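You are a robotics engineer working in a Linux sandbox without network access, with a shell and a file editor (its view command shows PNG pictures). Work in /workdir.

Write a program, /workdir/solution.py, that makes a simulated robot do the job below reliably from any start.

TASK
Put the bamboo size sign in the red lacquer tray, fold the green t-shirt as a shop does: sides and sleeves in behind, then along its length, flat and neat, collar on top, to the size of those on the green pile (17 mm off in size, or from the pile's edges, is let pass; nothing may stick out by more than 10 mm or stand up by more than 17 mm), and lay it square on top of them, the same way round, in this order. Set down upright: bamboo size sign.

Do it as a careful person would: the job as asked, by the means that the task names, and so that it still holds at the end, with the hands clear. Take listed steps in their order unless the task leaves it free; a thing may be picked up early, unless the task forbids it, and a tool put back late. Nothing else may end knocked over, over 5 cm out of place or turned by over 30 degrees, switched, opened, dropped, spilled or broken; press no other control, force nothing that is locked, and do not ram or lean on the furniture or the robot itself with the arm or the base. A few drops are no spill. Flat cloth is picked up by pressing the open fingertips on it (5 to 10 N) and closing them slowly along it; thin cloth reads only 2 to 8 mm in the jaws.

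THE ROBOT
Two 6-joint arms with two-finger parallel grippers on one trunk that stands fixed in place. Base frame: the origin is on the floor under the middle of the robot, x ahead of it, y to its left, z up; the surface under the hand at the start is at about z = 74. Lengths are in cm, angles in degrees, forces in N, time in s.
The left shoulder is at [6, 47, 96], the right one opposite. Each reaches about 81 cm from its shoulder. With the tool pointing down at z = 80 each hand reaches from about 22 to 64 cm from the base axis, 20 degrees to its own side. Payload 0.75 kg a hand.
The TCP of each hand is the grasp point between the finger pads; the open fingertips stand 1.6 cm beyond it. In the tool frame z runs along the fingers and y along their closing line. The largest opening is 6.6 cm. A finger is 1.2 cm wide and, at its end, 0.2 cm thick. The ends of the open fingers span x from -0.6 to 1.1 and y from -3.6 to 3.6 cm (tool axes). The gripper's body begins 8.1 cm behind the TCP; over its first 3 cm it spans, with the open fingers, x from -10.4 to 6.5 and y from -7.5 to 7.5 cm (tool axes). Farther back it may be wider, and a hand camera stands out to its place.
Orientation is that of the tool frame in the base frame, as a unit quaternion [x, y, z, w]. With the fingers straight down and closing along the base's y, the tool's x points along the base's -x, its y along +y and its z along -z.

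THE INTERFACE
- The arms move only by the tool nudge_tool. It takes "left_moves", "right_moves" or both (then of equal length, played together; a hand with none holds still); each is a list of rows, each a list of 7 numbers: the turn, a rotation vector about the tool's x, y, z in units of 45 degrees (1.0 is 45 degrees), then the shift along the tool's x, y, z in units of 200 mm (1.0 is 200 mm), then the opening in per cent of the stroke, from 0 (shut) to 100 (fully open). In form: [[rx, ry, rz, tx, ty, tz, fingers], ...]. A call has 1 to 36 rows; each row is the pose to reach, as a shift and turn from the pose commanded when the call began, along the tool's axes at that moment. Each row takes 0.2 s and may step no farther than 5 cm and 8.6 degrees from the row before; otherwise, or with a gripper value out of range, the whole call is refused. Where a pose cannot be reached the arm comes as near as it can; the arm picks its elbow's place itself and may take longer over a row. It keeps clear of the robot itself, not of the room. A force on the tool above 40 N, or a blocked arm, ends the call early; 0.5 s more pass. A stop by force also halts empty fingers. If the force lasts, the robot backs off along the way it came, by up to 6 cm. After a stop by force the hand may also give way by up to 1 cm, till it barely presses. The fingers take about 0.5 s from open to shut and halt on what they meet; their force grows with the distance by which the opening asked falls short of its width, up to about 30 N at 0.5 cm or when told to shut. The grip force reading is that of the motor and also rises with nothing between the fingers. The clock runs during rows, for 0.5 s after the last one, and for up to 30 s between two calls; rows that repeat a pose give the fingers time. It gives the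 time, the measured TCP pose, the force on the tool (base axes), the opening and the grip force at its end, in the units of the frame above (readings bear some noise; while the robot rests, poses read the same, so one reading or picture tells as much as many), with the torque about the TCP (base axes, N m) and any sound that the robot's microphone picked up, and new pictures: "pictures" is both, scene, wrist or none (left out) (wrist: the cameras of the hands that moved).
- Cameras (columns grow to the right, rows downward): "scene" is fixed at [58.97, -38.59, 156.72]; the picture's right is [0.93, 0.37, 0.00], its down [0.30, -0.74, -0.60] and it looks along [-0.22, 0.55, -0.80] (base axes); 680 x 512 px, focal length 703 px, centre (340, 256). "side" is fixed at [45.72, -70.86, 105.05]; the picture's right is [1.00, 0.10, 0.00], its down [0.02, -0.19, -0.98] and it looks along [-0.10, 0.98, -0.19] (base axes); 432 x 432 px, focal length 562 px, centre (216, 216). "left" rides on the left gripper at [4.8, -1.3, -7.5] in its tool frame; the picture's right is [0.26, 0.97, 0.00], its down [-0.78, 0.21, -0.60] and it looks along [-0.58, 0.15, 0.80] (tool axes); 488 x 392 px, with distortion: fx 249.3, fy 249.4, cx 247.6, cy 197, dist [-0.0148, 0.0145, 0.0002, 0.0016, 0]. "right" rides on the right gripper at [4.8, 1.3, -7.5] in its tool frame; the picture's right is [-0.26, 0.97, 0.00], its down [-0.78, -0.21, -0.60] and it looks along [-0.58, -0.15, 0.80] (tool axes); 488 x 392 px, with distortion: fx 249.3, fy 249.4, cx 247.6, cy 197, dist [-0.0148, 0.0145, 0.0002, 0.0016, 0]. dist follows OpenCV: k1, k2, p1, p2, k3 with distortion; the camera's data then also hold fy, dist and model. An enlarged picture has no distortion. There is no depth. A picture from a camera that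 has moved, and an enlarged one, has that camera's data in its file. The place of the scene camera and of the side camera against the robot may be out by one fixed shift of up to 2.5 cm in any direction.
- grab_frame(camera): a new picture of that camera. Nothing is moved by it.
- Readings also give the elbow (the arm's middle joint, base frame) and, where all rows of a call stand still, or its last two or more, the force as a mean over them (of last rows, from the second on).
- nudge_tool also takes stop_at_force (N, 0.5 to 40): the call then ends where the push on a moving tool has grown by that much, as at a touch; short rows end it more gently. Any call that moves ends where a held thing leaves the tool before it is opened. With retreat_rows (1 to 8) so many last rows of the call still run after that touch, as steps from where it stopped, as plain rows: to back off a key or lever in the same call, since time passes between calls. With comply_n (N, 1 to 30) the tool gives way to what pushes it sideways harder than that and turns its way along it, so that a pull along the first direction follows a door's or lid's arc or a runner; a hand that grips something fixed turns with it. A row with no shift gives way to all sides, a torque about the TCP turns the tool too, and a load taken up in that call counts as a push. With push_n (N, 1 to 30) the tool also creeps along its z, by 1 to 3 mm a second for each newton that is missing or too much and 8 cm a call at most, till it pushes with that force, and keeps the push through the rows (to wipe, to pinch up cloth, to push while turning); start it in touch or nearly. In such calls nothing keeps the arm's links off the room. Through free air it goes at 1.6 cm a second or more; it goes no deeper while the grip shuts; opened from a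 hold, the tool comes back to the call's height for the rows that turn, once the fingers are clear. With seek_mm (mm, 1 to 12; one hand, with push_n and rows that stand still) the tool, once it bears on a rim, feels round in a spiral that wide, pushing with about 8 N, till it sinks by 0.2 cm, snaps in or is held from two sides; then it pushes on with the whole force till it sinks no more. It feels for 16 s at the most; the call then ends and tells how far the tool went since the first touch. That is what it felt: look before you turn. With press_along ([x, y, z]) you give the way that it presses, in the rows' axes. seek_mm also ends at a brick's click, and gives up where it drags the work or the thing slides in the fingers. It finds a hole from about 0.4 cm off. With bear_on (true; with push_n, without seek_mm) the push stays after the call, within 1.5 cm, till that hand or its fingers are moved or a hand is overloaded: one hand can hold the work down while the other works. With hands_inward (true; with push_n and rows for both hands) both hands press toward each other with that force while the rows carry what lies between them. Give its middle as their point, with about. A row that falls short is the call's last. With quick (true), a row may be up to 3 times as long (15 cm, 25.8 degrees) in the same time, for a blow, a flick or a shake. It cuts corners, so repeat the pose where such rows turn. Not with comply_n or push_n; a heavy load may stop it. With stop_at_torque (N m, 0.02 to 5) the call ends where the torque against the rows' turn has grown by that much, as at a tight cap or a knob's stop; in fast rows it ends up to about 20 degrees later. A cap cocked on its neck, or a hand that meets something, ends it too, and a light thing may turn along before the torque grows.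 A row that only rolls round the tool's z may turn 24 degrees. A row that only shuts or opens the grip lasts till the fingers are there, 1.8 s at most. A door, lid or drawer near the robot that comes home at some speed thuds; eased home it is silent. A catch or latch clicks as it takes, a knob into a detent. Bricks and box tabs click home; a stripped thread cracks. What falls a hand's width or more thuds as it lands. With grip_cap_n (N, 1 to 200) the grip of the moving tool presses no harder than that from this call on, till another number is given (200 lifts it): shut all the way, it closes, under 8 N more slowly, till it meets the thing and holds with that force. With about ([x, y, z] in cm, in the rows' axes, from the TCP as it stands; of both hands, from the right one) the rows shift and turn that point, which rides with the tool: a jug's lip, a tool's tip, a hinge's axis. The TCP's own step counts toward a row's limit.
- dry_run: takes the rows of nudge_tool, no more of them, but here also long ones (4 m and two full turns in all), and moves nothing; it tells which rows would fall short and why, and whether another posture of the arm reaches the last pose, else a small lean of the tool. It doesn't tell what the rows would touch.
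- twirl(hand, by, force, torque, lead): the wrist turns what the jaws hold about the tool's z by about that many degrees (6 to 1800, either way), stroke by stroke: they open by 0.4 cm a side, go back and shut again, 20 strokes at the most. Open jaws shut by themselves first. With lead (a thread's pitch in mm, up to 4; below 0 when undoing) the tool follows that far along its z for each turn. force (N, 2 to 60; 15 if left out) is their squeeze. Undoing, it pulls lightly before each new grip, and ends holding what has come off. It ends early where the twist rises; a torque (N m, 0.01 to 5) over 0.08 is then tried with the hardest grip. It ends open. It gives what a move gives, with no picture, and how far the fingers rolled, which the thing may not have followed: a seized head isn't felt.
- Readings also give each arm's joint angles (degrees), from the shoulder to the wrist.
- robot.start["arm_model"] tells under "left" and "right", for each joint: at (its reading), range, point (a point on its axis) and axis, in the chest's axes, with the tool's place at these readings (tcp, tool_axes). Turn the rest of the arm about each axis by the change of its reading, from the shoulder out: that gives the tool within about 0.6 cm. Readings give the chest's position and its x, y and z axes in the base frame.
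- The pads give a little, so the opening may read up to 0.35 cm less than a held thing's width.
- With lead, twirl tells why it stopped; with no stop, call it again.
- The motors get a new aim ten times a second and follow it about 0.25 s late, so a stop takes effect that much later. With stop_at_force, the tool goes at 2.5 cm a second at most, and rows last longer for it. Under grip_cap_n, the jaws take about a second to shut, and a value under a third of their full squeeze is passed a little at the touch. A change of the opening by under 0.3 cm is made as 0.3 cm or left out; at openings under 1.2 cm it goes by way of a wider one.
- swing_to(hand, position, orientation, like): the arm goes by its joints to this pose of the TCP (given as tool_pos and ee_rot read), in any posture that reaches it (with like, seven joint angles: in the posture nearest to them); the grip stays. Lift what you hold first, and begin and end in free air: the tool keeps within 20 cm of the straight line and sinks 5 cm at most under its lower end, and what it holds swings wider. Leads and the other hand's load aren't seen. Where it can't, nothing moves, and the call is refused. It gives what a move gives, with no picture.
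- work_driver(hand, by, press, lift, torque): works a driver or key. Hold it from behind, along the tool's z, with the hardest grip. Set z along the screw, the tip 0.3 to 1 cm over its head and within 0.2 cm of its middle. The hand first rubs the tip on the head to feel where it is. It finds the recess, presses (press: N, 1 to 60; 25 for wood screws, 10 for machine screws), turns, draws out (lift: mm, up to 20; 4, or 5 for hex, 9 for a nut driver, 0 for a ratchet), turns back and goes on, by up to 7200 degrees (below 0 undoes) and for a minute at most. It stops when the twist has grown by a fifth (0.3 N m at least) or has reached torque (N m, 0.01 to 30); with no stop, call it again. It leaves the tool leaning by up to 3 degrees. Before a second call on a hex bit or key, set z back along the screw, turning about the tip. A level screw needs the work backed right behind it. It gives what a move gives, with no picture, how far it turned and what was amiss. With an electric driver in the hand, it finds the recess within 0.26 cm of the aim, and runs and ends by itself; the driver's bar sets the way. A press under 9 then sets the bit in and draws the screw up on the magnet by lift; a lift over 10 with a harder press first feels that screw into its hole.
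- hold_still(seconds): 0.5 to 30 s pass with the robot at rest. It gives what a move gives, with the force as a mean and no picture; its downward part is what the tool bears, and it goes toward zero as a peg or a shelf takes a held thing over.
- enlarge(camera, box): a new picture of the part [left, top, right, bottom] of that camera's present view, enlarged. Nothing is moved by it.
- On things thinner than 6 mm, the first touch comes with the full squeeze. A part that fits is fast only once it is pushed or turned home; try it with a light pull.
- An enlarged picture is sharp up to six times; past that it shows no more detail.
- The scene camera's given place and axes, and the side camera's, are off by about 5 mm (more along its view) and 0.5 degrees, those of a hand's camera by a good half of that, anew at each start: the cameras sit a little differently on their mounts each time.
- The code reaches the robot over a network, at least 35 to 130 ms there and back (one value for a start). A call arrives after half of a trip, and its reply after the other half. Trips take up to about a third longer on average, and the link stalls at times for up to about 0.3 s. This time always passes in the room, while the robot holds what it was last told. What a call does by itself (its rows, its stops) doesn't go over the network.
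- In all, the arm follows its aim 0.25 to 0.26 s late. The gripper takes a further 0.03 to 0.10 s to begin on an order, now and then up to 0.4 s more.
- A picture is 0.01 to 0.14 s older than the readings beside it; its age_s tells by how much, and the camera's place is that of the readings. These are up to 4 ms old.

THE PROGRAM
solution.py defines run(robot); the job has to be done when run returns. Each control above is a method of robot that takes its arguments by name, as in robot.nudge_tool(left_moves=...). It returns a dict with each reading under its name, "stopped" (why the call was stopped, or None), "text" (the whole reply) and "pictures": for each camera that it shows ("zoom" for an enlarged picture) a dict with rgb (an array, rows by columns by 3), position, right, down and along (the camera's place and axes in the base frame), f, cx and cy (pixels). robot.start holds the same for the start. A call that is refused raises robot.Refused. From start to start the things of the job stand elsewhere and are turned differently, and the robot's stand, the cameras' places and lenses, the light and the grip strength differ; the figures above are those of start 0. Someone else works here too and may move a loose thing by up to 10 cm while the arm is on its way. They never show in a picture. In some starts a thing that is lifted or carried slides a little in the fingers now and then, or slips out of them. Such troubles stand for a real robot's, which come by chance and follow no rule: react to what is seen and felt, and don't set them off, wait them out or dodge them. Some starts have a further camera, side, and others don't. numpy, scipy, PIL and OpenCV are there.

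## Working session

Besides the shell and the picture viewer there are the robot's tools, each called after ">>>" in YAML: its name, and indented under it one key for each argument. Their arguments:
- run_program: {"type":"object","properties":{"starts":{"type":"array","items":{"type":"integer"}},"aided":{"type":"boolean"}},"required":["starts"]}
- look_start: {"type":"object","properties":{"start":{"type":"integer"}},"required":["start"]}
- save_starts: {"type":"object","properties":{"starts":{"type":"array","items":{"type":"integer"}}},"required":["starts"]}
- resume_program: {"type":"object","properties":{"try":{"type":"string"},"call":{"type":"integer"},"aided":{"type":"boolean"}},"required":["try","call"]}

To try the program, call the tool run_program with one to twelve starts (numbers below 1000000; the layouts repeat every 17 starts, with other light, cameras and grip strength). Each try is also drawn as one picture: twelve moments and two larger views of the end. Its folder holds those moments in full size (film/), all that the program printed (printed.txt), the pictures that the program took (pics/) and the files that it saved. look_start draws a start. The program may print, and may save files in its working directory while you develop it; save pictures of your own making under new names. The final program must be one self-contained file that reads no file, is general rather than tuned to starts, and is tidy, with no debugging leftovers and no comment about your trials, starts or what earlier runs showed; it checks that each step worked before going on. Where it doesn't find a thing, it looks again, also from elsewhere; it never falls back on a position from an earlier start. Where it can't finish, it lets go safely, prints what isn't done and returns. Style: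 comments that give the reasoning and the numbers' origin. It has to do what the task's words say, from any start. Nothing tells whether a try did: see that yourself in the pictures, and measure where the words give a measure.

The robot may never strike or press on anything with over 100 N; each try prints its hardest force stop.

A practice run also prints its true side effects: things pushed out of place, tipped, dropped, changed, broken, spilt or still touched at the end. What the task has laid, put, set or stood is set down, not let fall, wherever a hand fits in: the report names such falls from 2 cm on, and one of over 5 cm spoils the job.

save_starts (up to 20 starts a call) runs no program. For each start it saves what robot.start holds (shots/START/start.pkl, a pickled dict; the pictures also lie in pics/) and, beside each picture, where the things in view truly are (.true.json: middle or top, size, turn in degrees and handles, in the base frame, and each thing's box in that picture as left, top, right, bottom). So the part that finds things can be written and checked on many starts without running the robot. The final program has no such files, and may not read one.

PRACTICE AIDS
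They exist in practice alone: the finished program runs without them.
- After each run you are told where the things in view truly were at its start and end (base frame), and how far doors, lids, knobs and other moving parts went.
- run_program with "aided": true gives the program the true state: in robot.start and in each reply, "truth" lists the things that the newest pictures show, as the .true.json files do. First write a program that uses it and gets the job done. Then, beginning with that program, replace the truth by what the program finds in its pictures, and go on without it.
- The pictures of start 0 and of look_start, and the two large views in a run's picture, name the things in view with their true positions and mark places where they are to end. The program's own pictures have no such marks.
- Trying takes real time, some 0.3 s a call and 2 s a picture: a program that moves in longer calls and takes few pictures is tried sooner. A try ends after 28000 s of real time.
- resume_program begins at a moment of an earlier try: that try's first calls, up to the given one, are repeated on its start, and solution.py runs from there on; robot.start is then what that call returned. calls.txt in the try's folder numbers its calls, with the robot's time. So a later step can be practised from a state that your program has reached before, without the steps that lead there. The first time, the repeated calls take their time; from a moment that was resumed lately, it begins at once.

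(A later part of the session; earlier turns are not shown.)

```bash
cd /workdir && ls && wc -l p0_head.py p1_vis.py p2_arm.py p3_job.py dev.py var.py && cat build.sh && cat p0_head.py && cat dev.py var.py
```

```text
apex.pkl
build.sh
c1.py
c2.py
c3.py
chain.py
dev.py
e10.py
e11.py
e12.py
e5.py
e6.py
e7.py
e8.py
e9.py
ed.py
ends.py
endtruth.py
endu.py
fin.py
kin.py
lay.pkl
lib0.py
lib1.py
lib2.py
mock.py
old
p0_head.py
p1_vis.py
p2_arm.py
p3_job.py
pics
pk.py
rl.py
runs
sheet.py
shots
shut.pkl
solution.py
start0
sv.py
t10.py
t11.py
t12.py
t13.py
t14.py
t15.py
t16.py
t17.py
t18.py
t19.py
t20.py
t21.py
t22.py
t23.py
t24.py
t25.py
t26.py
t27.py
t28.py
t29.py
t3.py
t30.py
t31.py
t32.py
t33.py
t34.py
t35.py
t36.py
t37.py
t38.py
t39.py
t40.py
t41.py
t42.py
t43.py
t44.py
t45.py
t46.py
t47.py
t48.py
t49.py
t5.py
t6.py
t7.py
t8.py
t9.py
tops.py
v
var.py
vis.py
who.py
   80 p0_head.py
  366 p1_vis.py
  124 p2_arm.py
  700 p3_job.py
   44 dev.py
    2 var.py
 1316 total
cat p0_head.py p1_vis.py p2_arm.py p3_job.py dev.py var.py > solution.py
"""Put the size sign in the tray, fold the t-shirt and lay it on the pile.

After the sign, the shirt is slid a quarter turn, so that each hand has one end of it.
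Lifted along the first fold line and laid down the other way, it lies on its face with
one side folded in. The second side is folded over, the strip is slid another quarter
turn, and its hem half is folded onto the sleeves. Both hands then lift the packet by
that crease and lay it on the pile, which turns it face up again. The right hand can't
reach the pile where it stands, so the pile is slid nearer for this, and back afterwards.

Lengths are in cm and angles in degrees, in the base frame. A hand's pose is that of
the point between its fingertips. Sizes of things were measured on the things.
"""
import contextlib

import cv2
import numpy as np
from scipy.spatial import cKDTree
from scipy.spatial.transform import Rotation

HANDS = ("left", "right")
SIDES = {"left": 1, "right": -1}
CAMERAS = (*HANDS, "scene")
TABLE = 74.0
UP = np.array([0.0, 0.0, 1.0])


class Failed(Exception):
    """A step can't be finished; the text says why."""


class Missed(Failed):
    """A step went wrong in a way that allows another try."""


def expect(condition, otherwise, kind=Failed):
    if not condition:
        raise kind(otherwise)


# ---------------------------------------------------------------- geometry

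def vec(*values):
    return np.array(values, float)


def at(point, z):
    return vec(point[0], point[1], z)


def heading(angle):
    return vec(np.cos(np.radians(angle)), np.sin(np.radians(angle)), 0)


def bearing(v):
    return np.degrees(np.arctan2(v[1], v[0]))


def apart(p, q):
    """The distance as seen from above."""
    return np.hypot(p[0] - q[0], p[1] - q[1])


def wrap(angle, period=360):
    return (angle + period / 2) % period - period / 2


def about(axis, angle):
    return Rotation.from_rotvec(axis / np.linalg.norm(axis) * np.radians(angle)).as_matrix()


def lean(angle, toward):
    """The turn that makes hanging fingers point `angle` toward the bearing `toward`."""
    return about(np.cross(heading(toward), UP), angle)


def down(yaw):
    """Fingers straight down, closing across the bearing `yaw`; the camera looks along it."""
    return about(UP, yaw) @ np.diag([-1.0, 1.0, -1.0])




# ================= development wrapper (not part of the final program)
import os, pickle, time, traceback
_f = open('log.txt', 'w') if 'runs' in os.getcwd() else None
def _log(*a): print(*a, file=_f, flush=True)
def note(*a): _log('  #', *[np.round(np.array(x, float), 2).tolist() if not isinstance(x, str) else x for x in a])
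def startno(): return int(os.getcwd().split('start')[-1].split('_')[0])
class _Proxy:
    def __init__(s, r): s.r = r; s.start = r.start; s.Refused = r.Refused; s.L = [('start', {}, r.start)]; s.job = None
    def __getattr__(s, name):
        def call(**kw):
            rep = getattr(s.r, name)(**kw)
            who = [f.name for f in traceback.extract_stack()[:-1] if f.name not in ('send', '<genexpr>', 'move', '<dictcomp>', '<listcomp>', 'run', '<module>', '_run_code', '_run_module_as_main')][-3:]
            s.L.append(('.'.join(who), kw, rep))
            if name != 'grab_frame':
                o = f"[{len(s.L)-1}] {'.'.join(who)} t={rep.get('time')}" + (f" STOP={rep['stopped']}" if rep.get('stopped') else '')
                for h in HANDS:
                    if h + '_moves' in kw or kw.get('hand') == h:
                        R = Rotation.from_quat(rep[h + '_ee_rot']).as_matrix()
                        o += f" | {h[0]} {(rep[h+'_tool_pos']+1.6*R[:,2]).round(1).tolist()} F={np.round(rep[h+'_force']).astype(int).tolist()} w={rep[h+'_width']} g={rep[h+'_gripper_force']:.0f}"
                x = [l for l in rep['text'].split('\n') if l and not l.startswith(('stops so far', 'left_', 'right_', 'chest', 'time', 'left joints', 'right joints', 'picture'))]
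                _log(o + (f'\n   TEXT {x}' if x else ''))
            return rep
        return call
_px = None
P = {}
def snap(*cams):
    for c in cams:
        if c in _px.start['pictures']: _px.grab_frame(camera=c)
def stage(job, name):
    _px.job = job
    _log(f'== {name} (after call {len(_px.L)-1}) cpu={time.process_time():.1f}')
    _px.S.append((name, len(_px.L) - 1, dict(grey=dict(job.grey), errors=dict(job.errors), middle=job.middle, poses=[s.pose.copy() for s in (job.shirt, job.tray, job.sign, *job.pile)])))
    if name == STOP_AT: raise Failed('stop here')
_run = run
def run(robot):
    global _px
    _px = _Proxy(robot); _px.S = []
    P.update(VARIANTS.get(startno(), {})); _log(P)
    try: _run(_px)
    except Exception: _log(traceback.format_exc())
    finally:
        if _f: pickle.dump((_px.L, _px.S), open('log.pkl', 'wb'))
STOP_AT = None
VARIANTS = {}
```

```bash
cd /workdir && cat p1_vis.py
```

```text
# ---------------------------------------------------------------- seeing

def mirrored(half):
    """A closed anticlockwise outline from its left half, listed from the hem to the neck."""
    return [(a, -b) for a, b in half] + half[-2::-1]


def rectangle(length, width):
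    return mirrored([(-length / 2, 0), (-length / 2, width / 2), (length / 2, width / 2), (length / 2, 0)])


# Measured outlines. The shirt's is (along, across) from the middle of its hem: hem
# corner, armpit, both ends of the cuff, shoulder seam, collar.
SHIRT = mirrored([(0, 0), (0, 16.55), (26.4, 16.55), (24.8, 20.7), (33.7, 26.0), (34.85, 25.1),
                  (40.4, 15.6), (44.25, 6.5), (45.3, 5.35), (44.35, 3.2), (43.8, 0)])
# A shirt of the pile, from its middle, with its collar ahead; it is 22.9 x 18.9 x 2.1 overall.
FOLDED = [(-11.05, 0), (-10.6, -8.2), (-7.7, -9.0), (-1.4, -9.2), (8.6, -8.9), (9.6, -5.7), (10.8, -5.0),
          (9.7, -2.7), (9.3, 0), (9.7, 2.7), (10.9, 5.1), (9.9, 5.9), (8.6, 8.8), (5.5, 9.3), (-1.4, 9.25),
          (-5.9, 8.7), (-8.9, 8.55), (-10.5, 7.7), (-11.05, 0)]
FOLDED_LENGTH, FOLDED_WIDTH = 22.9, 18.9
PILE_TOP = TABLE + 4.2
SIGN_LENGTH, SIGN_THICKNESS, SIGN_HEIGHT = 9.0, 3.0, 5.5
TRAY_LENGTH, TRAY_WIDTH, TRAY_RIM, TRAY_FLOOR = 15.6, 10.0, 1.3, 0.5


class Shape:
    """An upright prism of one colour: outline points with outward normals, heights, a pose."""

    def __init__(self, colour, points, normals, levels, pose=(0, 0, 0)):
        self.colour, self.points, self.normals, self.levels = colour, points, normals, levels
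        self.pose = vec(*pose)
        self.tree = cKDTree(points)

    @classmethod
    def polygon(cls, colour, corners, levels):
        points, normals = [], []
        for p, q in zip(np.array(corners), np.array(corners[1:])):
            length = np.linalg.norm(q - p)
            steps = int(length / 0.15) + 1
            points += [p + (q - p) * (k + 0.5) / steps for k in range(steps)]
            normals += [vec(q[1] - p[1], p[0] - q[0]) / length] * steps
        return cls(colour, np.array(points), np.array(normals), levels)

    def part(self, wanted=lambda along, across: along < np.inf):
        """A copy, with only the stretch of the outline that is wanted."""
        keep = wanted(*self.points.T)
        expect(keep.any(), "a part of the t-shirt is not in sight")
        return Shape(self.colour, self.points[keep], self.normals[keep], self.levels, self.pose)

    def fixed_to(self, pose):
        """A copy of an outline given in the base frame, which moves with the pose from now on."""
        frame = Shape(self.colour, self.points, self.normals, self.levels, pose)
        return Shape(self.colour, frame.local(self.points), self.normals @ frame.axes(), self.levels, pose)

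    @property
    def yaw(self):
        return self.pose[2]

    def point(self, along=0.0, across=0.0, z=TABLE):
        return at(self.pose, z) + along * heading(self.yaw) + across * heading(self.yaw + 90)

    def local(self, points):
        return (points[..., :2] - self.pose[:2]) @ self.axes()

    def axes(self):
        c, s, _ = heading(self.yaw)
        return np.array([[c, -s], [s, c]])

    def graze(self, origin, rays):
        """How far each ray passes outside the prism (0 on its silhouette), where, the normal
        there, and how far that place lies beside the nearest stretch of the outline."""
        reach = (np.array(self.levels)[:, None] - origin[2]) / rays[:, 2]
        hits = origin + reach[..., None] * rays
        local = self.local(hits)
        distance, nearest = self.tree.query(local)
        normals = self.normals[nearest]
        outward = ((local - self.points[nearest]) * normals).sum(-1)
        best = np.argmin(np.copysign(distance, outward), 0), np.arange(len(rays))
        beside = np.sqrt(np.maximum(distance[best] ** 2 - outward[best] ** 2, 0))
        return outward[best], hits[best], normals[best] @ self.axes().T, beside


def table_colour(picture):
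    """The grey of the table and wall in this camera, which gives its colour cast and brightness."""
    rgb = picture["rgb"][::4, ::4].reshape(-1, 3).astype(np.float32)
    grey = rgb[np.ptp(rgb, axis=1) < 0.18 * rgb.max(1)]
    return np.median(grey[grey[:, 1] > 0.65 * np.percentile(grey[:, 1], 90)], 0)


def lens_of(picture):
    return np.array([[picture["f"], 0, picture["cx"] - 0.5],
                     [0, picture.get("fy", picture["f"]), picture["cy"] - 0.5], [0, 0, 1]])


def axes_of(picture):
    return np.column_stack([picture[axis] for axis in ("right", "down", "along")])


def unproject(picture, pixels):
    """Rays through pixels, in the camera's axes."""
    if not len(pixels):
        return np.zeros((0, 3))
    distortion = vec(*picture.get("dist", np.zeros(5)))
    flat = cv2.undistortPoints(np.array(pixels, float)[:, None], lens_of(picture), distortion)[:, 0]
    return np.column_stack([flat, np.ones(len(flat))])


def mount_error(picture, side, tip, turn):
    """How far a hand camera sits off its given place, in the tool's axes, from the shut fingers.

    They show as a dark wedge with sides sloping by 0.36 and 0.65, within 30 pixels of (248, 143).
    Its apex is the fingertips' front edge, 0.85 cm along the tool's x."""
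    rows, columns = np.mgrid[-12:21, -30:31]
    wedge = np.clip(np.maximum(-0.36 * side * columns, 0.65 * side * columns) - rows, -1, 1)
    left, top = 218 + 3 * side, 118
    window = picture["rgb"][top - 12:top + 71, left - 30:left + 91, 1].astype(np.float32)
    window = np.minimum(window, np.median(window[:25]))  # bright patches behind it don't count
    _, match, _, (u, v) = cv2.minMaxLoc(cv2.matchTemplate(window, wedge.astype(np.float32), cv2.TM_CCOEFF_NORMED))
    if match < 0.9:
        return np.zeros(3)
    ray = turn.T @ axes_of(picture) @ unproject(picture, [(left + u, top + v)])[0]
    origin = turn.T @ (picture["position"] - tip)
    return vec(0.85, 0, 0) - (origin - ray * origin[2] / ray[2])


class View:
    """A picture sorted into colours, with its camera.

    `error` is how far the camera truly lies from where it is read: a shift, and a turn about
    `pivot`. It is expected within `spread` (cm, degrees) of the value first given.
    """

    def __init__(self, picture, grey, pivot, spread, error=None):
        self.picture, self.pivot = picture, pivot
        self.spread = np.repeat(spread, 3)
        self.expected = np.zeros(6) if error is None else error
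        self.error = self.expected.copy()
        r, g, b = cv2.split(cv2.GaussianBlur(picture["rgb"].astype(np.float32), (0, 0), 0.9) / grey)
        # Each threshold lies about halfway between the thing and the table. Of the warm
        # colours, the lacquer has a hue of 0.06, the tea towel 0.14 and the bamboo 0.6.
        warm = (r - b) / (r + 0.06) - 0.27
        hue = (g - b) / np.maximum(r - b, 0.02)
        self.strength = {"green": (g - np.maximum(r, (r + b) / 2)) / (g + 0.06) - 0.11,
                         "red": warm, "wood": warm}
        self.masks = {"green": self.cleaned(self.strength["green"] > 0),
                      "red": self.cleaned((warm > 0) & (cv2.medianBlur(hue, 5) < 0.11)),
                      "wood": self.cleaned((warm > 0) & (hue > 0.42), convex=True)}
        # The robot is black, and hides what is behind it. Dark bands under 1 cm wide are shadows.
        dark = (np.maximum(r, g) < 0.48) & ~self.masks["green"] & ~self.masks["red"] & ~self.masks["wood"]
        band = max(5, int(picture["f"] / (picture["position"][2] - TABLE)) | 1)
        solid = cv2.erode(dark.astype(np.uint8), np.ones((band, band)), borderValue=0)
        self.hidden = cv2.dilate(dark * cv2.dilate(solid, np.ones((band, band)), iterations=3), np.ones((9, 9))) > 0
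        self.hidden[:3] = self.hidden[-3:] = self.hidden[:, :3] = self.hidden[:, -3:] = True
        self.traced = {}

    @staticmethod
    def cleaned(mask, convex=False):
        """The mask without specks and holes (the print), and if convex without notches (the label)."""
        mask = cv2.morphologyEx(mask.astype(np.uint8), cv2.MORPH_OPEN, np.ones((3, 3)))
        contours = cv2.findContours(mask, cv2.RETR_EXTERNAL, cv2.CHAIN_APPROX_NONE)[0]
        large = [cv2.convexHull(c) if convex else c for c in contours if cv2.contourArea(c) > 120]
        return cv2.drawContours(np.zeros_like(mask), large, -1, 1, -1) > 0

    def camera(self):
        """The camera's corrected place, and its axes as columns."""
        turn = cv2.Rodrigues(np.radians(self.error[3:]))[0]
        return self.pivot + self.error[:3] + turn @ (self.picture["position"] - self.pivot), turn @ axes_of(self.picture)

    def trace(self, colour):
        """Rays through the unhidden edge of a colour, and through the pixels just outside it."""
        if colour not in self.traced:
            mask = self.masks[colour].astype(np.uint8)
            edge, outside = [np.zeros((0, 2))], [np.zeros((0, 2))]
            for contour in cv2.findContours(mask, cv2.RETR_EXTERNAL, cv2.CHAIN_APPROX_NONE)[0]:
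                p = contour[:, 0]
                out = (np.roll(p, -4, 0) - np.roll(p, 4, 0))[:, ::-1] * vec(-1, 1)
                out /= np.maximum(np.linalg.norm(out, axis=1, keepdims=True), 1e-6)
                keep = ~self.hidden[p[:, 1], p[:, 0]] & (np.arange(len(p)) % 2 == 0)
                p, out = p[keep], out[keep]
                q = np.rint(p + out).astype(int)
                here, there = (self.strength[colour][s[:, 1], s[:, 0]] for s in (p, q))
                p = p + (q - p) * np.clip(here / np.maximum(here - there, 1e-3), 0, 1)[:, None]
                edge.append(p)
                outside.append(p + out)
            edge, outside = unproject(self.picture, np.vstack(edge)), unproject(self.picture, np.vstack(outside))
            falling = edge @ self.camera()[1][2] < -0.3 * np.linalg.norm(edge, axis=1)
            self.traced[colour] = edge[falling], outside[falling]
        return self.traced[colour]

    def on_plane(self, rays, z):
        origin, axes = self.camera()
        rays = rays @ axes.T
        return origin[:2] + rays[:, :2] * ((z - origin[2]) / rays[:, 2])[:, None]

    def strays(self, shapes):
        """The share of the edges in the shapes' colour that lie over 1 cm from all their silhouettes."""
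        origin, axes = self.camera()
        rays = self.trace(shapes[0].colour)[0] @ axes.T
        if not len(rays):
            return 1.0
        grazes = [shape.graze(origin, rays) for shape in shapes]
        return np.mean(np.min([np.hypot(g[0], g[3]) for g in grazes], 0) > 1)

    def evidence(self, colour, points):
        """For each point: 1 if it shows the colour, -1 if another, 0 if it isn't seen."""
        origin, axes = self.camera()
        seen = (points - origin) @ axes @ lens_of(self.picture).T
        depth = np.maximum(seen[..., 2], 1e-3)
        rows, columns = self.hidden.shape
        u = np.clip(np.rint(seen[..., 0] / depth), 0, columns - 1).astype(int)
        v = np.clip(np.rint(seen[..., 1] / depth), 0, rows - 1).astype(int)
        return np.where(self.hidden[v, u], 0, np.where(self.masks[colour][v, u], 1, -1))


def search(views, shape, yaws, step=0.5):
    """Set the shape to the place on the table that matches it best; return the match (1 at most)."""
    x, y = np.meshgrid(np.arange(-15, 110, step), np.arange(-75, 95, step), indexing="ij")
    grid = np.stack([x, y, np.full_like(x, np.mean(shape.levels))], -1)
    votes = np.array([v.evidence(shape.colour, grid) for v in views])
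    seen = (votes.sum(0) / np.maximum(np.abs(votes).sum(0), 1)).astype(np.float32)
    middle = (shape.points.min(0) + shape.points.max(0)) / 2
    border = round(2.5 / step)
    half = int(np.linalg.norm(shape.points - middle, axis=1).max() / step) + border
    best = -np.inf, None
    for yaw in yaws:
        shape.pose = vec(0, 0, yaw)
        outline = np.rint((shape.points - middle) @ shape.axes().T / step + half).astype(np.int32)
        inside = cv2.fillPoly(np.zeros((2 * half + 1,) * 2, np.float32), [outline[:, ::-1].copy()], 1)
        around = cv2.dilate(inside, np.ones((2 * border + 1,) * 2)) - inside
        match = cv2.matchTemplate(seen, (inside / inside.sum() - around / around.sum()) / 2, cv2.TM_CCORR)
        i, j = np.unravel_index(match.argmax(), match.shape)
        if match[i, j] > best[0]:
            best = match[i, j], vec(*(grid[i + half, j + half, :2] - shape.axes() @ middle), yaw)
    shape.pose = best[1]
    return best[0]


def adjust(views, free, fixed=(), scales=(3, 1.5, 0.8, 0.4, 0.2, 0.15), drift=(10, 10, 30)):
    """Move the free shapes and the cameras till the silhouettes meet the edges in the pictures.

    Gauss-Newton steps with Cauchy weights of a shrinking scale (cm); `drift` is how far the
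    shapes are expected to move. Returns the share of each shape's outline that edges confirm.
    """
    shapes = [*free, *fixed]
    first = [s.pose.copy() for s in free]
    spread = np.concatenate([v.spread for v in views] + [drift] * len(free))
    confirmed = {}
    for scale in np.repeat(scales, 3):
        offset = np.concatenate([v.error - v.expected for v in views] + [s.pose - p for s, p in zip(free, first)])
        matrix, slope = np.diag(spread ** -2.0), offset / spread ** 2
        confirmed = {s: [np.full((1, 2), 1e3)] for s in shapes}
        for i, view in enumerate(views):
            origin, axes = view.camera()
            for colour in {s.colour for s in shapes}:
                rays = view.trace(colour)[0] @ axes.T
                if not len(rays):
                    continue
                alike = [s for s in shapes if s.colour == colour]
                grazes = [s.graze(origin, rays) for s in alike]
                owner = np.argmin([np.copysign(np.hypot(g[0], g[3]), g[0]) for g in grazes], 0)
                for k, (shape, (miss, hit, normal, beside)) in enumerate(zip(alike, grazes)):
                    use = (owner == k) & (beside < 0.4) & (np.abs(miss) < 3 * scale)
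                    miss, hit, normal, ray = miss[use], hit[use], normal[use], rays[use]
                    push = np.column_stack([normal, -(normal * ray[:, :2]).sum(1) / ray[:, 2]])
                    jacobian = np.zeros((len(miss), len(spread)))
                    jacobian[:, 6 * i:6 * i + 3] = push
                    jacobian[:, 6 * i + 3:6 * i + 6] = np.radians(np.cross(hit - view.pivot, push))
                    if shape in free:
                        j = 6 * len(views) + 3 * free.index(shape)
                        arm = hit[:, :2] - shape.pose[:2]
                        jacobian[:, j:j + 2] = -normal
                        jacobian[:, j + 2] = np.radians(arm[:, 1] * normal[:, 0] - arm[:, 0] * normal[:, 1])
                    # Neighbouring edge points err together, so each counts as if 0.4 cm uncertain.
                    weight = 1 / (1 + (miss / scale) ** 2) / (0.4 ** 2 + (3 * scale) ** 2) / (push ** 2).sum(1)
                    matrix += jacobian.T @ (jacobian * weight[:, None])
                    slope += jacobian.T @ (weight * miss)
                    confirmed[shape].append(shape.local(hit))
        step = -np.linalg.solve(matrix, slope)
        for i, view in enumerate(views):
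            view.error += step[6 * i:6 * i + 6]
        for shape, change in zip(free, step[6 * len(views):].reshape(-1, 3)):
            shape.pose += change
    return [np.mean(cKDTree(np.vstack(confirmed[s])).query(s.points)[0] < 0.7) for s in shapes]


def flat_shirt():
    return Shape.polygon("green", SHIRT, [TABLE + 0.25])


def folded_shirt(top):
    return Shape.polygon("green", FOLDED, [top - 1.6, top - 0.6])


def tray_shape():
    return Shape.polygon("red", rectangle(TRAY_LENGTH, TRAY_WIDTH), [TABLE, TABLE + TRAY_RIM])


def sign_shape(foot, thickness=SIGN_THICKNESS, height=SIGN_HEIGHT):
    return Shape.polygon("wood", rectangle(SIGN_LENGTH, thickness), foot + np.linspace(0, height, 12))


def cloth_outline(views, pile, low, high):
    """The edge of the cloth as it lies, without the pile. A camera sees an edge that faces it
    at the height `low`, and one that faces away at `high`."""
    points, normals = [], []
    for view in views:
        edge, outside = view.trace("green")
        origin, axes = view.camera()
        clear = np.ones(len(edge), bool)
        for shirt in pile:
            miss, _, _, beside = shirt.graze(origin, edge @ axes.T)
            clear &= (miss > 0) & (np.hypot(miss, beside) > 1.5)
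        edge, outside = edge[clear], outside[clear]
        foot = view.on_plane(edge, low)
        normal = view.on_plane(outside, low) - foot
        # Perspective keeps tangents, not normals, so the normal is found from the tangent.
        along = edge + np.cross(UP, outside - edge)
        tangent = view.on_plane(along, low) - foot
        normal -= tangent * ((normal * tangent).sum(1) / (tangent ** 2).sum(1).clip(1e-12))[:, None]
        normal /= np.linalg.norm(normal, axis=1, keepdims=True).clip(1e-9)
        facing = ((origin[:2] - foot) * normal).sum(1) > 0
        points.append(np.where(facing[:, None], foot, view.on_plane(edge, high)))
        normals.append(normal)
    expect(sum(map(len, points)) >= 50, "the t-shirt is not in sight", Missed)
    return Shape("green", np.vstack(points), np.vstack(normals), [low, high])


def lay_along(shape, outline, reach=8, swing=28):
    """Move the shape, by up to `reach` cm and `swing` degrees, to where it best follows the outline."""
    tree = cKDTree(np.hstack([outline.points, 2 * outline.normals]))
    shifts = np.mgrid[-reach:reach + 1, -reach:reach + 1].reshape(2, -1).T
    middle = shape.points.mean(0)
    places, first = shape.point(*middle)[:2] + shifts, shape.yaw
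    best = np.inf, None
    for twist in range(-swing, swing + 1, 4):
        shape.pose[2] = first + twist
        points = places[:, None] + (shape.points[::7] - middle) @ shape.axes().T
        normals = np.broadcast_to(2 * shape.normals[::7] @ shape.axes().T, points.shape)
        misses = tree.query(np.concatenate([points, normals], -1), distance_upper_bound=1.5)[0].clip(0, 1.5)
        # Of equal fits, the nearest is taken.
        costs = misses.mean(1) + 0.005 * np.hypot(*shifts.T) + 0.001 * abs(twist)
        if costs.min() < best[0]:
            best = costs.min(), vec(*(places[costs.argmin()] - shape.axes() @ middle), shape.yaw)
    shape.pose = best[1]


def side_of(outline, frame, facing, start, end):
    """The straight side of an outline whose normal is `facing` degrees from the frame's axis, as
    its distance from the frame's origin at both ends of the stretch from `start` to `end`.

    The stretch is counted along the frame's axis for a long side, and across it for an end."""
    out = heading(frame.yaw + facing)[:2]
    position = frame.local(outline.points)[:, 0 if facing % 180 else 1]
    use = (outline.normals @ out > 0.75) & (position > start) & (position < end)
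    expect(use.sum() >= 5, "an edge of the t-shirt is not where it should be")
    share = (position[use] - start) / (end - start) - 0.5
    distance = (outline.points[use] - frame.pose[:2]) @ out
    level, rise = np.median(distance), 0.0
    for scale in (1.5, 1, 0.6, 0.4, 0.4):
        weight = 1 / (1 + ((distance - level - rise * share) / scale) ** 2)
        basis = np.column_stack([np.ones_like(share), share])
        level, rise = np.linalg.solve(basis.T @ (basis * weight[:, None]) + np.diag([0, 0.05]),
                                      basis.T @ (weight * distance))
    return vec(level - rise / 2, level + rise / 2)
```

```bash
cd /workdir && cat p2_arm.py
```

```text
# ---------------------------------------------------------------- moving

FINGERTIP = 1.6   # beyond the TCP
STROKE = 6.6      # the largest opening
SHOULDER = {"left": vec(6, 47, 96), "right": vec(6, -47, 96)}
# Corners of the gripper's body, from the fingertips along the tool's axes.
BODY = np.array([(x, side * y, z) for x, y in ((6.5, 2.5), (2.5, 7.5), (-2.5, 7.5), (-10.4, 2.5))
                 for side in (1, -1) for z in (-9.7, -13)])


def spare_reach(hand, tip, turn):
    """How much farther the wrist could go. From the arm model: links of 30.6 and 30 cm, 21.6 cm
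    from wrist to fingertips, and an upper arm that can't sink under 4.6 cm above the shoulder."""
    wrist = tip - 21.6 * turn[:, 2] - SHOULDER[hand]
    if wrist[2] > 9:
        return 60.3 - np.linalg.norm(wrist)
    return 30.25 + np.sqrt(max(30 ** 2 - (wrist[2] - 4.6) ** 2, 0)) - np.hypot(*wrist[:2])


class Arms:
    """Moves both arms through poses of the base frame, keeping track of what was commanded."""

    def __init__(self, robot):
        self.robot, self.readings = robot, robot.start
        self.aim = {hand: self.pose(hand) for hand in HANDS}
        self.opening = {hand: self.width(hand) for hand in HANDS}
        self.wall = np.inf  # the x that the hands' bodies stay short of

    def pose(self, hand):
        turn = Rotation.from_quat(self.readings[hand + "_ee_rot"]).as_matrix()
        return vec(*self.readings[hand + "_tool_pos"]) + FINGERTIP * turn[:, 2], turn

    def tip(self, hand):
        return self.pose(hand)[0]

    def width(self, hand):
        return self.readings[hand + "_width"]

    def lag(self, hand):
        """How far the soft arm rests from its aim."""
        return self.aim[hand][0] - self.tip(hand)

    def within_reach(self, hand, tip, turn):
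        """The pose, with the fingers leant as far as it takes to get there and to keep off the wall."""
        away = bearing(tip - SHOULDER[hand])
        # Fingers that dip by less than 25 degrees would line up with the forearm, and the wrist would flip.
        turn = max((lean(angle, away) @ turn for angle in range(0, 61, 2)),
                   key=lambda t: (t[2, 2] < -0.42, min(spare_reach(hand, tip, t), 1.5)))
        return tip, min((lean(angle, 0) @ turn for angle in range(0, 41, 2)),
                        key=lambda t: max(tip[0] + max(BODY @ t[0]), self.wall))

    def move(self, ways, speed=14, rows=1, hold=0, **options):
        """Go through each hand's list of (tip, turn, opening); what is left out or None stays.

        Each leg takes at least `rows` rows, and the last pose is kept for `hold` more.
        Returns whether the end was reached."""
        most_turn = 22 if options.get("quick") else 8  # degrees a row, under the limits 25.8 and 8.6
        paths = {hand: [(*self.aim[hand], self.opening[hand])] for hand in ways}
        for leg in zip(*ways.values()):
            ends = {hand: [old if new is None else new for old, new in zip(paths[hand][-1], (*goal, None, None))]
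                    for hand, goal in zip(ways, leg)}
            twists = {hand: Rotation.from_matrix(paths[hand][-1][1].T @ ends[hand][1]).as_rotvec() for hand in ways}
            count = int(np.ceil(max(rows, *(np.linalg.norm(ends[h][0] - paths[h][-1][0]) / (0.2 * speed) for h in ways),
                                    *(np.degrees(np.linalg.norm(twists[h])) / most_turn for h in ways))))
            for hand, (end, _, final) in ends.items():
                tip, turn, opening = paths[hand][-1]
                for t in np.arange(1, count + 1) / count:
                    # The fingers shut by degrees but open at once: small steps open are slow.
                    paths[hand].append((tip + t * (end - tip), turn @ cv2.Rodrigues(t * twists[hand])[0],
                                        max(final, opening + t * (final - opening))))
        paths = {hand: path[1:] + path[-1:] * hold for hand, path in paths.items()}
        length = len(next(iter(paths.values())))
        return all(self.send({hand: path[k:k + 36] for hand, path in paths.items()}, options)
                   for k in range(0, length, 36))

    def send(self, paths, options):
        moves = {}
        for hand, path in paths.items():
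            start, axes = self.aim[hand]
            moves[hand + "_moves"] = [
                [*(Rotation.from_matrix(axes.T @ turn).as_rotvec(degrees=True) / 45).tolist(),
                 *(axes.T @ (tip - start - FINGERTIP * (turn[:, 2] - axes[:, 2])) / 20).tolist(),
                 float(np.clip(100 * opening / STROKE, 0, 100))] for tip, turn, opening in path]
        reply = self.robot.nudge_tool(**moves, **options)
        self.readings = {**self.readings, **reply}
        arrived = not reply["stopped"] and "out of reach" not in reply["text"]
        for hand, path in paths.items():
            tip, turn, self.opening[hand] = path[-1]
            if not arrived:
                tip, turn = self.pose(hand)
            elif "push_n" in options:
                # Pressing has moved the aim; the arm gives about 1.1 mm a newton.
                tip = tip + turn[:, 2] * (self.tip(hand)[2] - 0.11 * options["push_n"] - tip[2]) / turn[2, 2]
            self.aim[hand] = tip, turn
        expect(not reply["stopped"] or "left the tool" in reply["stopped"], "a hand has met something", Missed)
        return arrived

    def reach(self, ways, **options):
        """Go through (tip, turn) poses, leaning the fingers where a place is too far."""
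        return self.move({hand: [self.within_reach(hand, *pose) for pose in way] for hand, way in ways.items()}, **options)

    def travel(self, ways, **options):
        """Go fast through free air. The wrists roll by way of straight ahead, where they have no stop."""
        def halfway(start, end):
            yaws = [bearing(-turn[:, 0]) for turn in (start[1], end[1])]
            turned = about(UP, (yaws[1] - yaws[0]) / 2)
            return (start[0] + end[0]) / 2, Rotation.from_matrix([turned @ start[1], turned.T @ end[1]]).mean().as_matrix(), *end[2:]

        return self.move({hand: [halfway(self.aim[hand], way[0]), *way] for hand, way in ways.items()},
                         speed=45, quick=True, **options)

    def shift(self, steps, opening=None, **options):
        return self.move({hand: [(*self.within_reach(hand, self.aim[hand][0] + step, self.aim[hand][1]), opening)]
                          for hand, step in steps.items()}, **options)

    def settle(self, hand, tip, turn):
        """Go to a pose by the joints, which also makes the commanded pose known again."""
        reply = self.robot.swing_to(hand=hand, position=(tip - FINGERTIP * turn[:, 2]).tolist(),
                                    orientation=Rotation.from_matrix(turn).as_quat().tolist(),
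                                    like=self.robot.start[hand + "_joint angles"])
        self.readings = {**self.readings, **reply}
        self.aim[hand] = tip, turn
```

```bash
cd /workdir && sed -n 1,350p p3_job.py
```

```text
# ---------------------------------------------------------------- the job

# From the first poses the two hand cameras together see the pile, the tray and all the work.
LOOKOUT = {"left": (vec(31, 39, 116), down(-90)), "right": (vec(40, -37, 114), down(78))}
SECOND_LOOKOUT = {"left": (vec(32, 30, 112), down(0)), "right": (vec(30, -14, 112), down(0))}

# By how many cm and degrees a camera is truly off its reading.
HAND_ERROR = (0.6, 2.5)
SCENE_ERROR = (1.3, 0.5)
KNOWN_ERROR = (0.05, 0.1)  # once it has been fitted at that very pose
MOVED_ERROR = (0.6, 1.8)   # once it has been fitted at another pose,
LASTING = vec(0, 0, 0, 0.3, 0.3, 0.8)  # where this share of its error stays: mostly the wrist's roll

LEAST_MATCH = 0.4          # a thing matches its own outline by 0.6 to 0.9
CLOSE = (1.2, 0.6, 0.3, 0.2)  # scales for a fit that begins within 2 cm

LAYER = 0.4                # thickness of the cloth
NECK = 43.8                # from the hem to the back of the neck
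STRIP_WIDTH = FOLDED_WIDTH - 1.1  # between the fold lines; face up, the folds spread by the rest
HEM_WIDTH = STRIP_WIDTH - 1.3     # the hem half is narrower, so that it stays hidden

# Two hands side by side on an edge that runs across. They lean, to keep their bodies apart.
HEM_TURNS = {"left": lean(32, -90) @ down(90), "right": lean(32, 90) @ down(-90)}
CREASE_TURNS = {"left": lean(12, -90) @ down(-90), "right": lean(28, 90) @ down(-90)}


def abreast(turns, half, offsets, origin, yaw, path):
    """Poses for both hands, `half` to each side of a path of (along `yaw`, up, lean) from `origin`."""
    return {hand: [(origin + about(UP, yaw) @ vec(along, side * half, up) + offsets[hand],
                    about(UP, yaw) @ lean(angle, 0) @ turns[hand]) for along, up, angle in path]
            for hand, side in SIDES.items()}


class Job:
    def __init__(self, robot):
        self.robot, self.arms = robot, Arms(robot)
        self.grey, self.errors, self.views = {}, {}, {}
        self.mounts = dict.fromkeys(HANDS, np.zeros(3))
        self.shirt, self.tray, self.sign = flat_shirt(), tray_shape(), sign_shape(PILE_TOP)
        self.pile = [folded_shirt(PILE_TOP), folded_shirt(PILE_TOP - 2.1)]
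        self.middle = None  # x of the table's middle
        self.collar = None  # outline of the strip's collar end, with its origin at the neck
        self.home = None    # the pile's own place
        self.trail = {}     # the poses that what is held has come through
        self.tries = 0

    def attempt(self, step):
        for self.tries in range(3):
            try:
                return step()
            except Missed as miss:
                print(f"Trying again: {miss}.")
                note('MISSED', str(miss))
                self.put_back()
                self.look()
        self.tries += 1
        return step()

    def put_back(self):
        """Take what is held back the way it came, let go of it and lift the hands."""
        arms, trail, self.trail = self.arms, self.trail, {}
        if trail:
            arms.reach({hand: way[::-1] for hand, way in trail.items()}, speed=10)
        low = [hand for hand in HANDS if arms.tip(hand)[2] < TABLE + 15]
        if low:
            arms.move({hand: [(None, None, max(arms.opening[hand], arms.width(hand) + 2.5))] for hand in low})
            arms.shift(dict.fromkeys(low, 9 * UP))

    # ------------------------------------------------------------ looking

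    def view(self, camera, at_lookout=False):
        picture = self.robot.grab_frame(camera=camera)["pictures"][camera]
        grey = self.grey.setdefault(camera, table_colour(picture))
        pivot = self.arms.tip(camera) if camera in HANDS else vec(*picture["position"])
        if camera not in self.errors:
            return View(picture, grey, pivot, HAND_ERROR if camera in HANDS else SCENE_ERROR)
        if at_lookout or camera not in HANDS:
            return View(picture, grey, pivot, KNOWN_ERROR, self.errors[camera])
        turn = self.arms.pose(camera)[1]
        if not self.mounts[camera].any() and self.arms.width(camera) < 0.1:
            self.mounts[camera] = mount_error(picture, SIDES[camera], pivot, turn)
            note('mount', camera, self.mounts[camera])
        picture = {**picture, "position": picture["position"] + turn @ self.mounts[camera]}
        return View(picture, grey, pivot, MOVED_ERROR, LASTING * self.errors[camera])

    def look(self):
        arms = self.arms
        if apart(arms.tip("left"), arms.tip("right")) < 20:  # part before turning, or the hands' bodies meet
            arms.shift({hand: vec(0, 11 * side, 12) for hand, side in SIDES.items()}, speed=30, quick=True)
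        arms.travel({hand: [(*LOOKOUT[hand], STROKE)] for hand in HANDS}, hold=2)
        for hand in HANDS:
            if np.linalg.norm(arms.tip(hand) - LOOKOUT[hand][0]) > 1.8:  # more than sag and friction
                arms.settle(hand, *LOOKOUT[hand])
        self.views = {camera: self.view(camera, at_lookout=True) for camera in CAMERAS}

    def seen_by(self, cameras):
        return [self.views[camera] for camera in cameras]

    def find(self, name, shape, yaws, cameras=("left", "scene"), step=0.5):
        """Set the shape on the thing. If the last pictures don't show it, look from elsewhere."""
        match = search(self.seen_by(cameras), shape, yaws, step)
        note('find', name, match, shape.pose)
        if match < LEAST_MATCH:
            self.arms.travel({hand: [SECOND_LOOKOUT[hand]] for hand in HANDS}, hold=2)
            match = search([self.view(camera) for camera in cameras], shape, yaws, step)
            self.look()
        expect(match >= LEAST_MATCH, f"the {name} can't be found")

    def cloth(self, low, high):
        return cloth_outline(self.seen_by(HANDS), self.pile, TABLE + low, TABLE + high)

    def survey(self):
        """Find everything, and fit the cameras to it: the known outlines show how each is off."""
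        self.look()
        self.find("t-shirt", self.shirt, range(-40, 41, 5), CAMERAS, step=1)
        self.find("green pile", self.pile[0], range(-30, 31, 6))
        self.find("tray", self.tray, range(-180, 0, 10))
        self.pile[1].pose = self.pile[0].pose + (1, -0.7, -2)  # the lower shirt juts out by about this
        seen = adjust(self.seen_by(CAMERAS), [self.shirt, self.tray, *self.pile])
        note('seen', seen)
        expect(seen[0] > 0.5, "the t-shirt doesn't lie flat", Missed)
        for camera, view in self.views.items():
            view.expected, view.spread = view.error.copy(), np.repeat(KNOWN_ERROR, 3)
            self.errors[camera] = view.expected
        note('errors', *self.errors.values())
        note('poses', self.shirt.pose, self.tray.pose, *(p.pose for p in self.pile))
        # The pile's middle is 16 cm from the front of a table that is 55 cm deep.
        self.middle = self.pile[0].pose[0] + 11.2

    def hand_error(self, hand, shapes):
        """Where the fingertips truly are against the shapes, less where they are read."""
        view = self.view(hand)
        adjust([view], [], shapes, CLOSE)
        note('hand error', hand, view.error, [view.strays(shapes)], len(view.trace("green")[0]))
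        # If a fresh look has just shown the same, it is only the cloth's bulges that don't fit.
        expect(view.strays(shapes) < 0.85 or self.tries > 0, "the t-shirt has been moved", Missed)
        return at(view.error, 0)

    # ------------------------------------------------------------ holding

    def check_grip(self, hands, least, most):
        arms = self.arms
        expect(all(least < arms.width(hand) < most for hand in hands), "the jaws haven't got it", Missed)
        self.trail = {hand: [arms.pose(hand)] for hand in hands}

    def carry(self, ways, speed=12, exact=False, hold=0):
        """Carry what is held through (tip, turn) poses; `exact` makes up for the arms' present lag."""
        arms = self.arms
        if exact:
            lags = np.array([arms.lag(hand) for hand in ways])
            note('lag', *lags)
            lags[:, 1] = lags[:, 1].mean()  # the rest is the pull of the cloth between the hands
            ways = {hand: [(tip + lag, turn) for tip, turn in ways[hand]] for hand, lag in zip(ways, lags)}
        for _ in range(3):
            lead, way = next(iter(ways.items()))
            passed = len(way)
            if not arms.reach(ways, speed=speed, hold=hold):
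                # Cloth that settles in the jaws may stop a call; a pose out of reach is left out.
                nearest = np.argmin([np.linalg.norm(tip - arms.tip(lead)) for tip, _ in way])
                passed = nearest if arms.readings["stopped"] else nearest + 1
            for hand in ways:
                self.trail[hand] += ways[hand][:passed]
            expect(all(arms.width(hand) > 0.08 for hand in ways), "it has slipped out of the jaws", Missed)
            if passed == len(way):
                return
            ways = {hand: ways[hand][passed:] for hand in ways}
        raise Missed("the arms can't go that way")

    def let_go(self, wipes, opening=2.4):
        """Open, and leave along the cloth, so that the trailing finger lays the held bit flat."""
        self.trail = {}
        self.arms.move({hand: [(None, None, opening)] for hand in wipes})
        snap('side')
        self.arms.shift(wipes, speed=12)
        self.arms.shift(dict.fromkeys(wipes, vec(0.7, 0, 7)))  # a rising arm trails 0.7 cm toward the robot

    # ------------------------------------------------------------ the sign

    def find_sign(self):
        """Find the sign, on the pile or lower down. Returns whether it is in the tray."""
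        views = self.seen_by(CAMERAS)
        for foot in (PILE_TOP, TABLE + TRAY_FLOOR):
            self.sign = sign_shape(foot)
            self.find("sign", self.sign, range(-180, 0, 10))
            if all(abs(self.pile[0].local(self.sign.pose)) < (FOLDED_LENGTH / 2, FOLDED_WIDTH / 2)):
                break
        fallen = sign_shape(foot, SIGN_HEIGHT, SIGN_THICKNESS)
        fallen.pose = self.sign.pose.copy()
        misfits = []
        for shape in (self.sign, fallen):
            adjust(views, [shape])
            misfits.append(np.mean([view.strays([shape]) for view in views]))
        note('sign', foot, self.sign.pose, misfits, self.tray.local(self.sign.pose))
        expect(misfits[0] <= misfits[1], "the sign has fallen over")
        return all(abs(self.tray.local(self.sign.pose)) < ((TRAY_LENGTH - SIGN_LENGTH) / 2, (TRAY_WIDTH - SIGN_THICKNESS) / 2))

    def plan_placing(self, angles=(20, 30, 40)):
        """The lean of the grip on the sign, and the sign's yaw and place in the tray.

        The hand leans in the sign's own plane, which keeps the pads flat on it, brings a far
        tray within reach and keeps the hand's body off the wall behind it."""
        tray = self.tray
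        yaw = wrap(tray.yaw + 90, 180) - 90
        # The wall is 28 cm behind the table's middle, and in any case behind the tray.
        behind = max((tray.points @ tray.axes().T)[:, 0].max() + tray.pose[0], self.middle + 25)
        choices = []
        for angle in angles:
            for twist in (0, 10, -10, 20, -20):
                for nearer in (0, 0.6, 1.2):
                    place = tray.point(z=TABLE + 3) - nearer * heading(yaw + 90)
                    turn = lean(angle, yaw + twist) @ down(yaw + twist)
                    body = (place - 9.7 * turn[:, 2])[0] + 7.5 * abs(turn[0, 1])
                    trouble = max(1.5 - spare_reach("left", place, turn), 0) + max(body - behind, 0)
                    choices.append((10 * trouble + nearer + abs(twist) / 12 + angle / 30, angle, yaw + twist, place))
        return min(choices, key=lambda choice: choice[0])[1:]

    def take_sign(self, angle):
        """Grip the sign a little under its middle and lift it; returns the grip's height over its foot."""
        arms, sign = self.arms, self.sign
        foot, yaw = sign.levels[0], wrap(sign.yaw + 90, 180) - 90
        above = sign.point(z=PILE_TOP + 10.2) - 3.5 * heading(yaw)
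        arms.travel({"left": [(above, lean(angle, yaw) @ down(yaw), STROKE)]}, hold=2)
        view = self.view("left")
        seen = adjust([view], [sign], self.pile, drift=(0.5, 0.5, 3))[0]
        note('sign near', seen, sign.pose, view.error)
        expect(seen > 0.6 and np.linalg.norm(view.error[:3]) < 1.5, "the sign has been moved", Missed)
        grip = sign.point(z=foot + 2.2) + 0.5 * heading(yaw) - at(view.error, 0)
        for height in (4.5, 0):
            arms.move({"left": [(grip + height * UP + arms.lag("left"),)]})
        arms.move({"left": [(None, None, 0)]}, hold=2)
        self.check_grip(["left"], SIGN_THICKNESS - 0.6, SIGN_THICKNESS + 0.4)
        tip, turn = arms.tip("left"), arms.aim["left"][1]
        self.carry({"left": [(tip + (PILE_TOP - foot + 2.8) * UP, turn)]})
        return tip[2] - foot

    def place_sign(self, angle, held):
        arms, tray = self.arms, self.tray

        def pose(foot, error=0):
            _, yaw, place = self.plan_placing([angle])
            return at(place, foot + held) + 0.5 * heading(yaw) - error, lean(angle, yaw) @ down(yaw)

        for _ in range(3):
            self.carry({"left": [pose(PILE_TOP + 2.3)]}, hold=1)
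            views = [self.view("left"), self.view("right", at_lookout=True), self.view("scene")]
            before = tray.pose.copy()
            seen = adjust(views, [tray], scales=CLOSE, drift=(1, 1, 3))[0]
            note('tray', seen, tray.pose, views[0].error, held)
            if seen < 0.6:
                expect(search(views, tray, range(-180, 0, 10)) > LEAST_MATCH, "the tray has been moved", Missed)
            elif apart(tray.pose, before) < 1.5:
                break
        else:
            raise Missed("the tray can't be made out")
        self.carry({"left": [pose(TABLE + TRAY_FLOOR + height, at(views[0].error, 0)) for height in (4, 1.3)]}, speed=8)
        arms.shift({"left": -1.3 * UP}, rows=4, hold=2, push_n=2)
        self.trail = {}
        arms.move({"left": [(None, None, 5.5)]})
        arms.shift({"left": 9 * UP})

    def move_sign(self):
        if self.tries:
            self.find_tray()
        if not self.find_sign():
            angle = self.plan_placing()[0]
            self.place_sign(angle, self.take_sign(angle))
            self.look()
            self.find_tray()
            expect(self.find_sign(), "the sign doesn't stand in the tray", Missed)

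    def find_tray(self):
        if adjust(self.seen_by(CAMERAS), [self.tray], scales=CLOSE, drift=(1, 1, 3))[0] < 0.7:
            self.find("tray", self.tray, range(-180, 0, 10))
            adjust(self.seen_by(CAMERAS), [self.tray])

    # ------------------------------------------------------------ handling cloth

    def hover(self, grips, opening, outline, height=2.5):
        """Bring the hands over their grips (tip, turn), and fit their cameras to the cloth's outline.
        Returns for each hand what has to be added to a true place to get its reading."""
        arms = self.arms
        grips = {hand: arms.within_reach(hand, *grip) for hand, grip in grips.items()}
        arms.travel({hand: [(tip + (height + 7) * UP, turn, opening)] for hand, (tip, turn) in grips.items()})
        arms.move({hand: [(tip + height * UP, turn)] for hand, (tip, turn) in grips.items()}, hold=1)
        expect(all(apart(arms.tip(hand), grips[hand][0]) < 3 for hand in grips), "the t-shirt is out of reach")
        return {hand: -self.hand_error(hand, [outline, *self.pile]) for hand in grips}

    def press(self, tips, force):
        """From a hover, go over the places `tips` (as read) and press down."""
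        arms = self.arms
        # The last 1.2 cm are crept along the fingers, which may lean.
        fingers = {hand: arms.aim[hand][1][:, 2] for hand in tips}
        steps = {hand: at(tip - arms.tip(hand) + 1.2 * fingers[hand] / fingers[hand][2], -1.8) for hand, tip in tips.items()}
        arms.shift(steps, rows=2, hold=3 + force, push_n=force)

    def shut(self, ways, force, rows):
        self.arms.move(ways, rows=rows, push_n=force)
        self.arms.move({hand: [(None, None, 0)] for hand in ways})  # gives the jaws time

    def pinch(self, grips, outline):
        """Pinch up a ridge of the flat shirt. Its front and back together read 0.27 to 0.42 cm
        in the jaws, the front alone 0.2."""
        arms = self.arms
        offsets, empty = self.hover(grips, 3.6, outline), HANDS
        for opening, force in ((3.6, 7), (4.0, 8), (4.4, 9), (4.4, 10)):
            if force > 7:
                arms.move({hand: [(None, None, opening)] for hand in empty})
                arms.shift(dict.fromkeys(empty, 3.5 * UP))
            self.press({hand: grips[hand][0] + offsets[hand] for hand in empty}, force)
            self.shut({hand: [(arms.aim[hand][0] - 0.1 * UP, None, 0)] for hand in empty}, force, rows=5)
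            empty = [hand for hand in HANDS if arms.width(hand) <= 0.25]
            if not empty:
                break
        self.check_grip(HANDS, 0.25 if self.tries < 2 else 0.12, 1.5)

    def clamp(self, edges, outline, depth, step, most, thickness=LAYER, force=4):
        """Take edges (point, outward bearing, hand's turn) flat between the pads.

        One fingertip presses on the cloth `depth` inside the edge and stays there. The other
        slides in along the table and turns the edge up; the hand leans, by `most` degrees at most,
        to keep that one lower by `step`. Unlike a pinched ridge, this leaves no doubled cloth."""
        arms = self.arms
        opening = min(depth + 2.2, STROKE)

        def pose(hand, share):
            point, out, turn = edges[hand]
            half = opening * (1 - share) / 2
            angle = min(np.arctan2(step, 2 * half), np.radians(most))
            tip = at(point + (half * np.cos(angle) - depth) * heading(out), TABLE + half * np.sin(angle))
            return arms.within_reach(hand, tip, lean(np.degrees(angle), out + 180) @ turn)

        grips = {hand: pose(hand, 0) for hand in edges}
        offsets = self.hover(grips, opening, outline, height=2.3 + thickness / 2)
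        self.press({hand: grips[hand][0] + offsets[hand] for hand in edges}, force)
        ways = {hand: [] for hand in edges}
        for hand, way in ways.items():
            # The arm trails its aim by half a centimetre.
            start = arms.aim[hand][0] - grips[hand][0] - 0.5 * heading(edges[hand][1])
            for share in np.arange(1, 7) / 6:
                tip, turn = pose(hand, share)
                way.append((start + tip, turn, opening * (1 - share)))
        self.shut(ways, force, rows=1)
        snap(*edges)
        return offsets

    def clamp_far_end(self, outline, turns, half, depth, **options):
        """Clamp the end at which the shirt's frame lies, squarely and `half` to each side. Returns the
        hands' offsets, and how far to one side of their places the grips have come to be."""
        frame, ahead = self.shirt, wrap(self.shirt.yaw - 180)
        offsets = self.clamp({hand: (frame.point(0, -side * half), ahead, about(UP, ahead) @ turns[hand])
```

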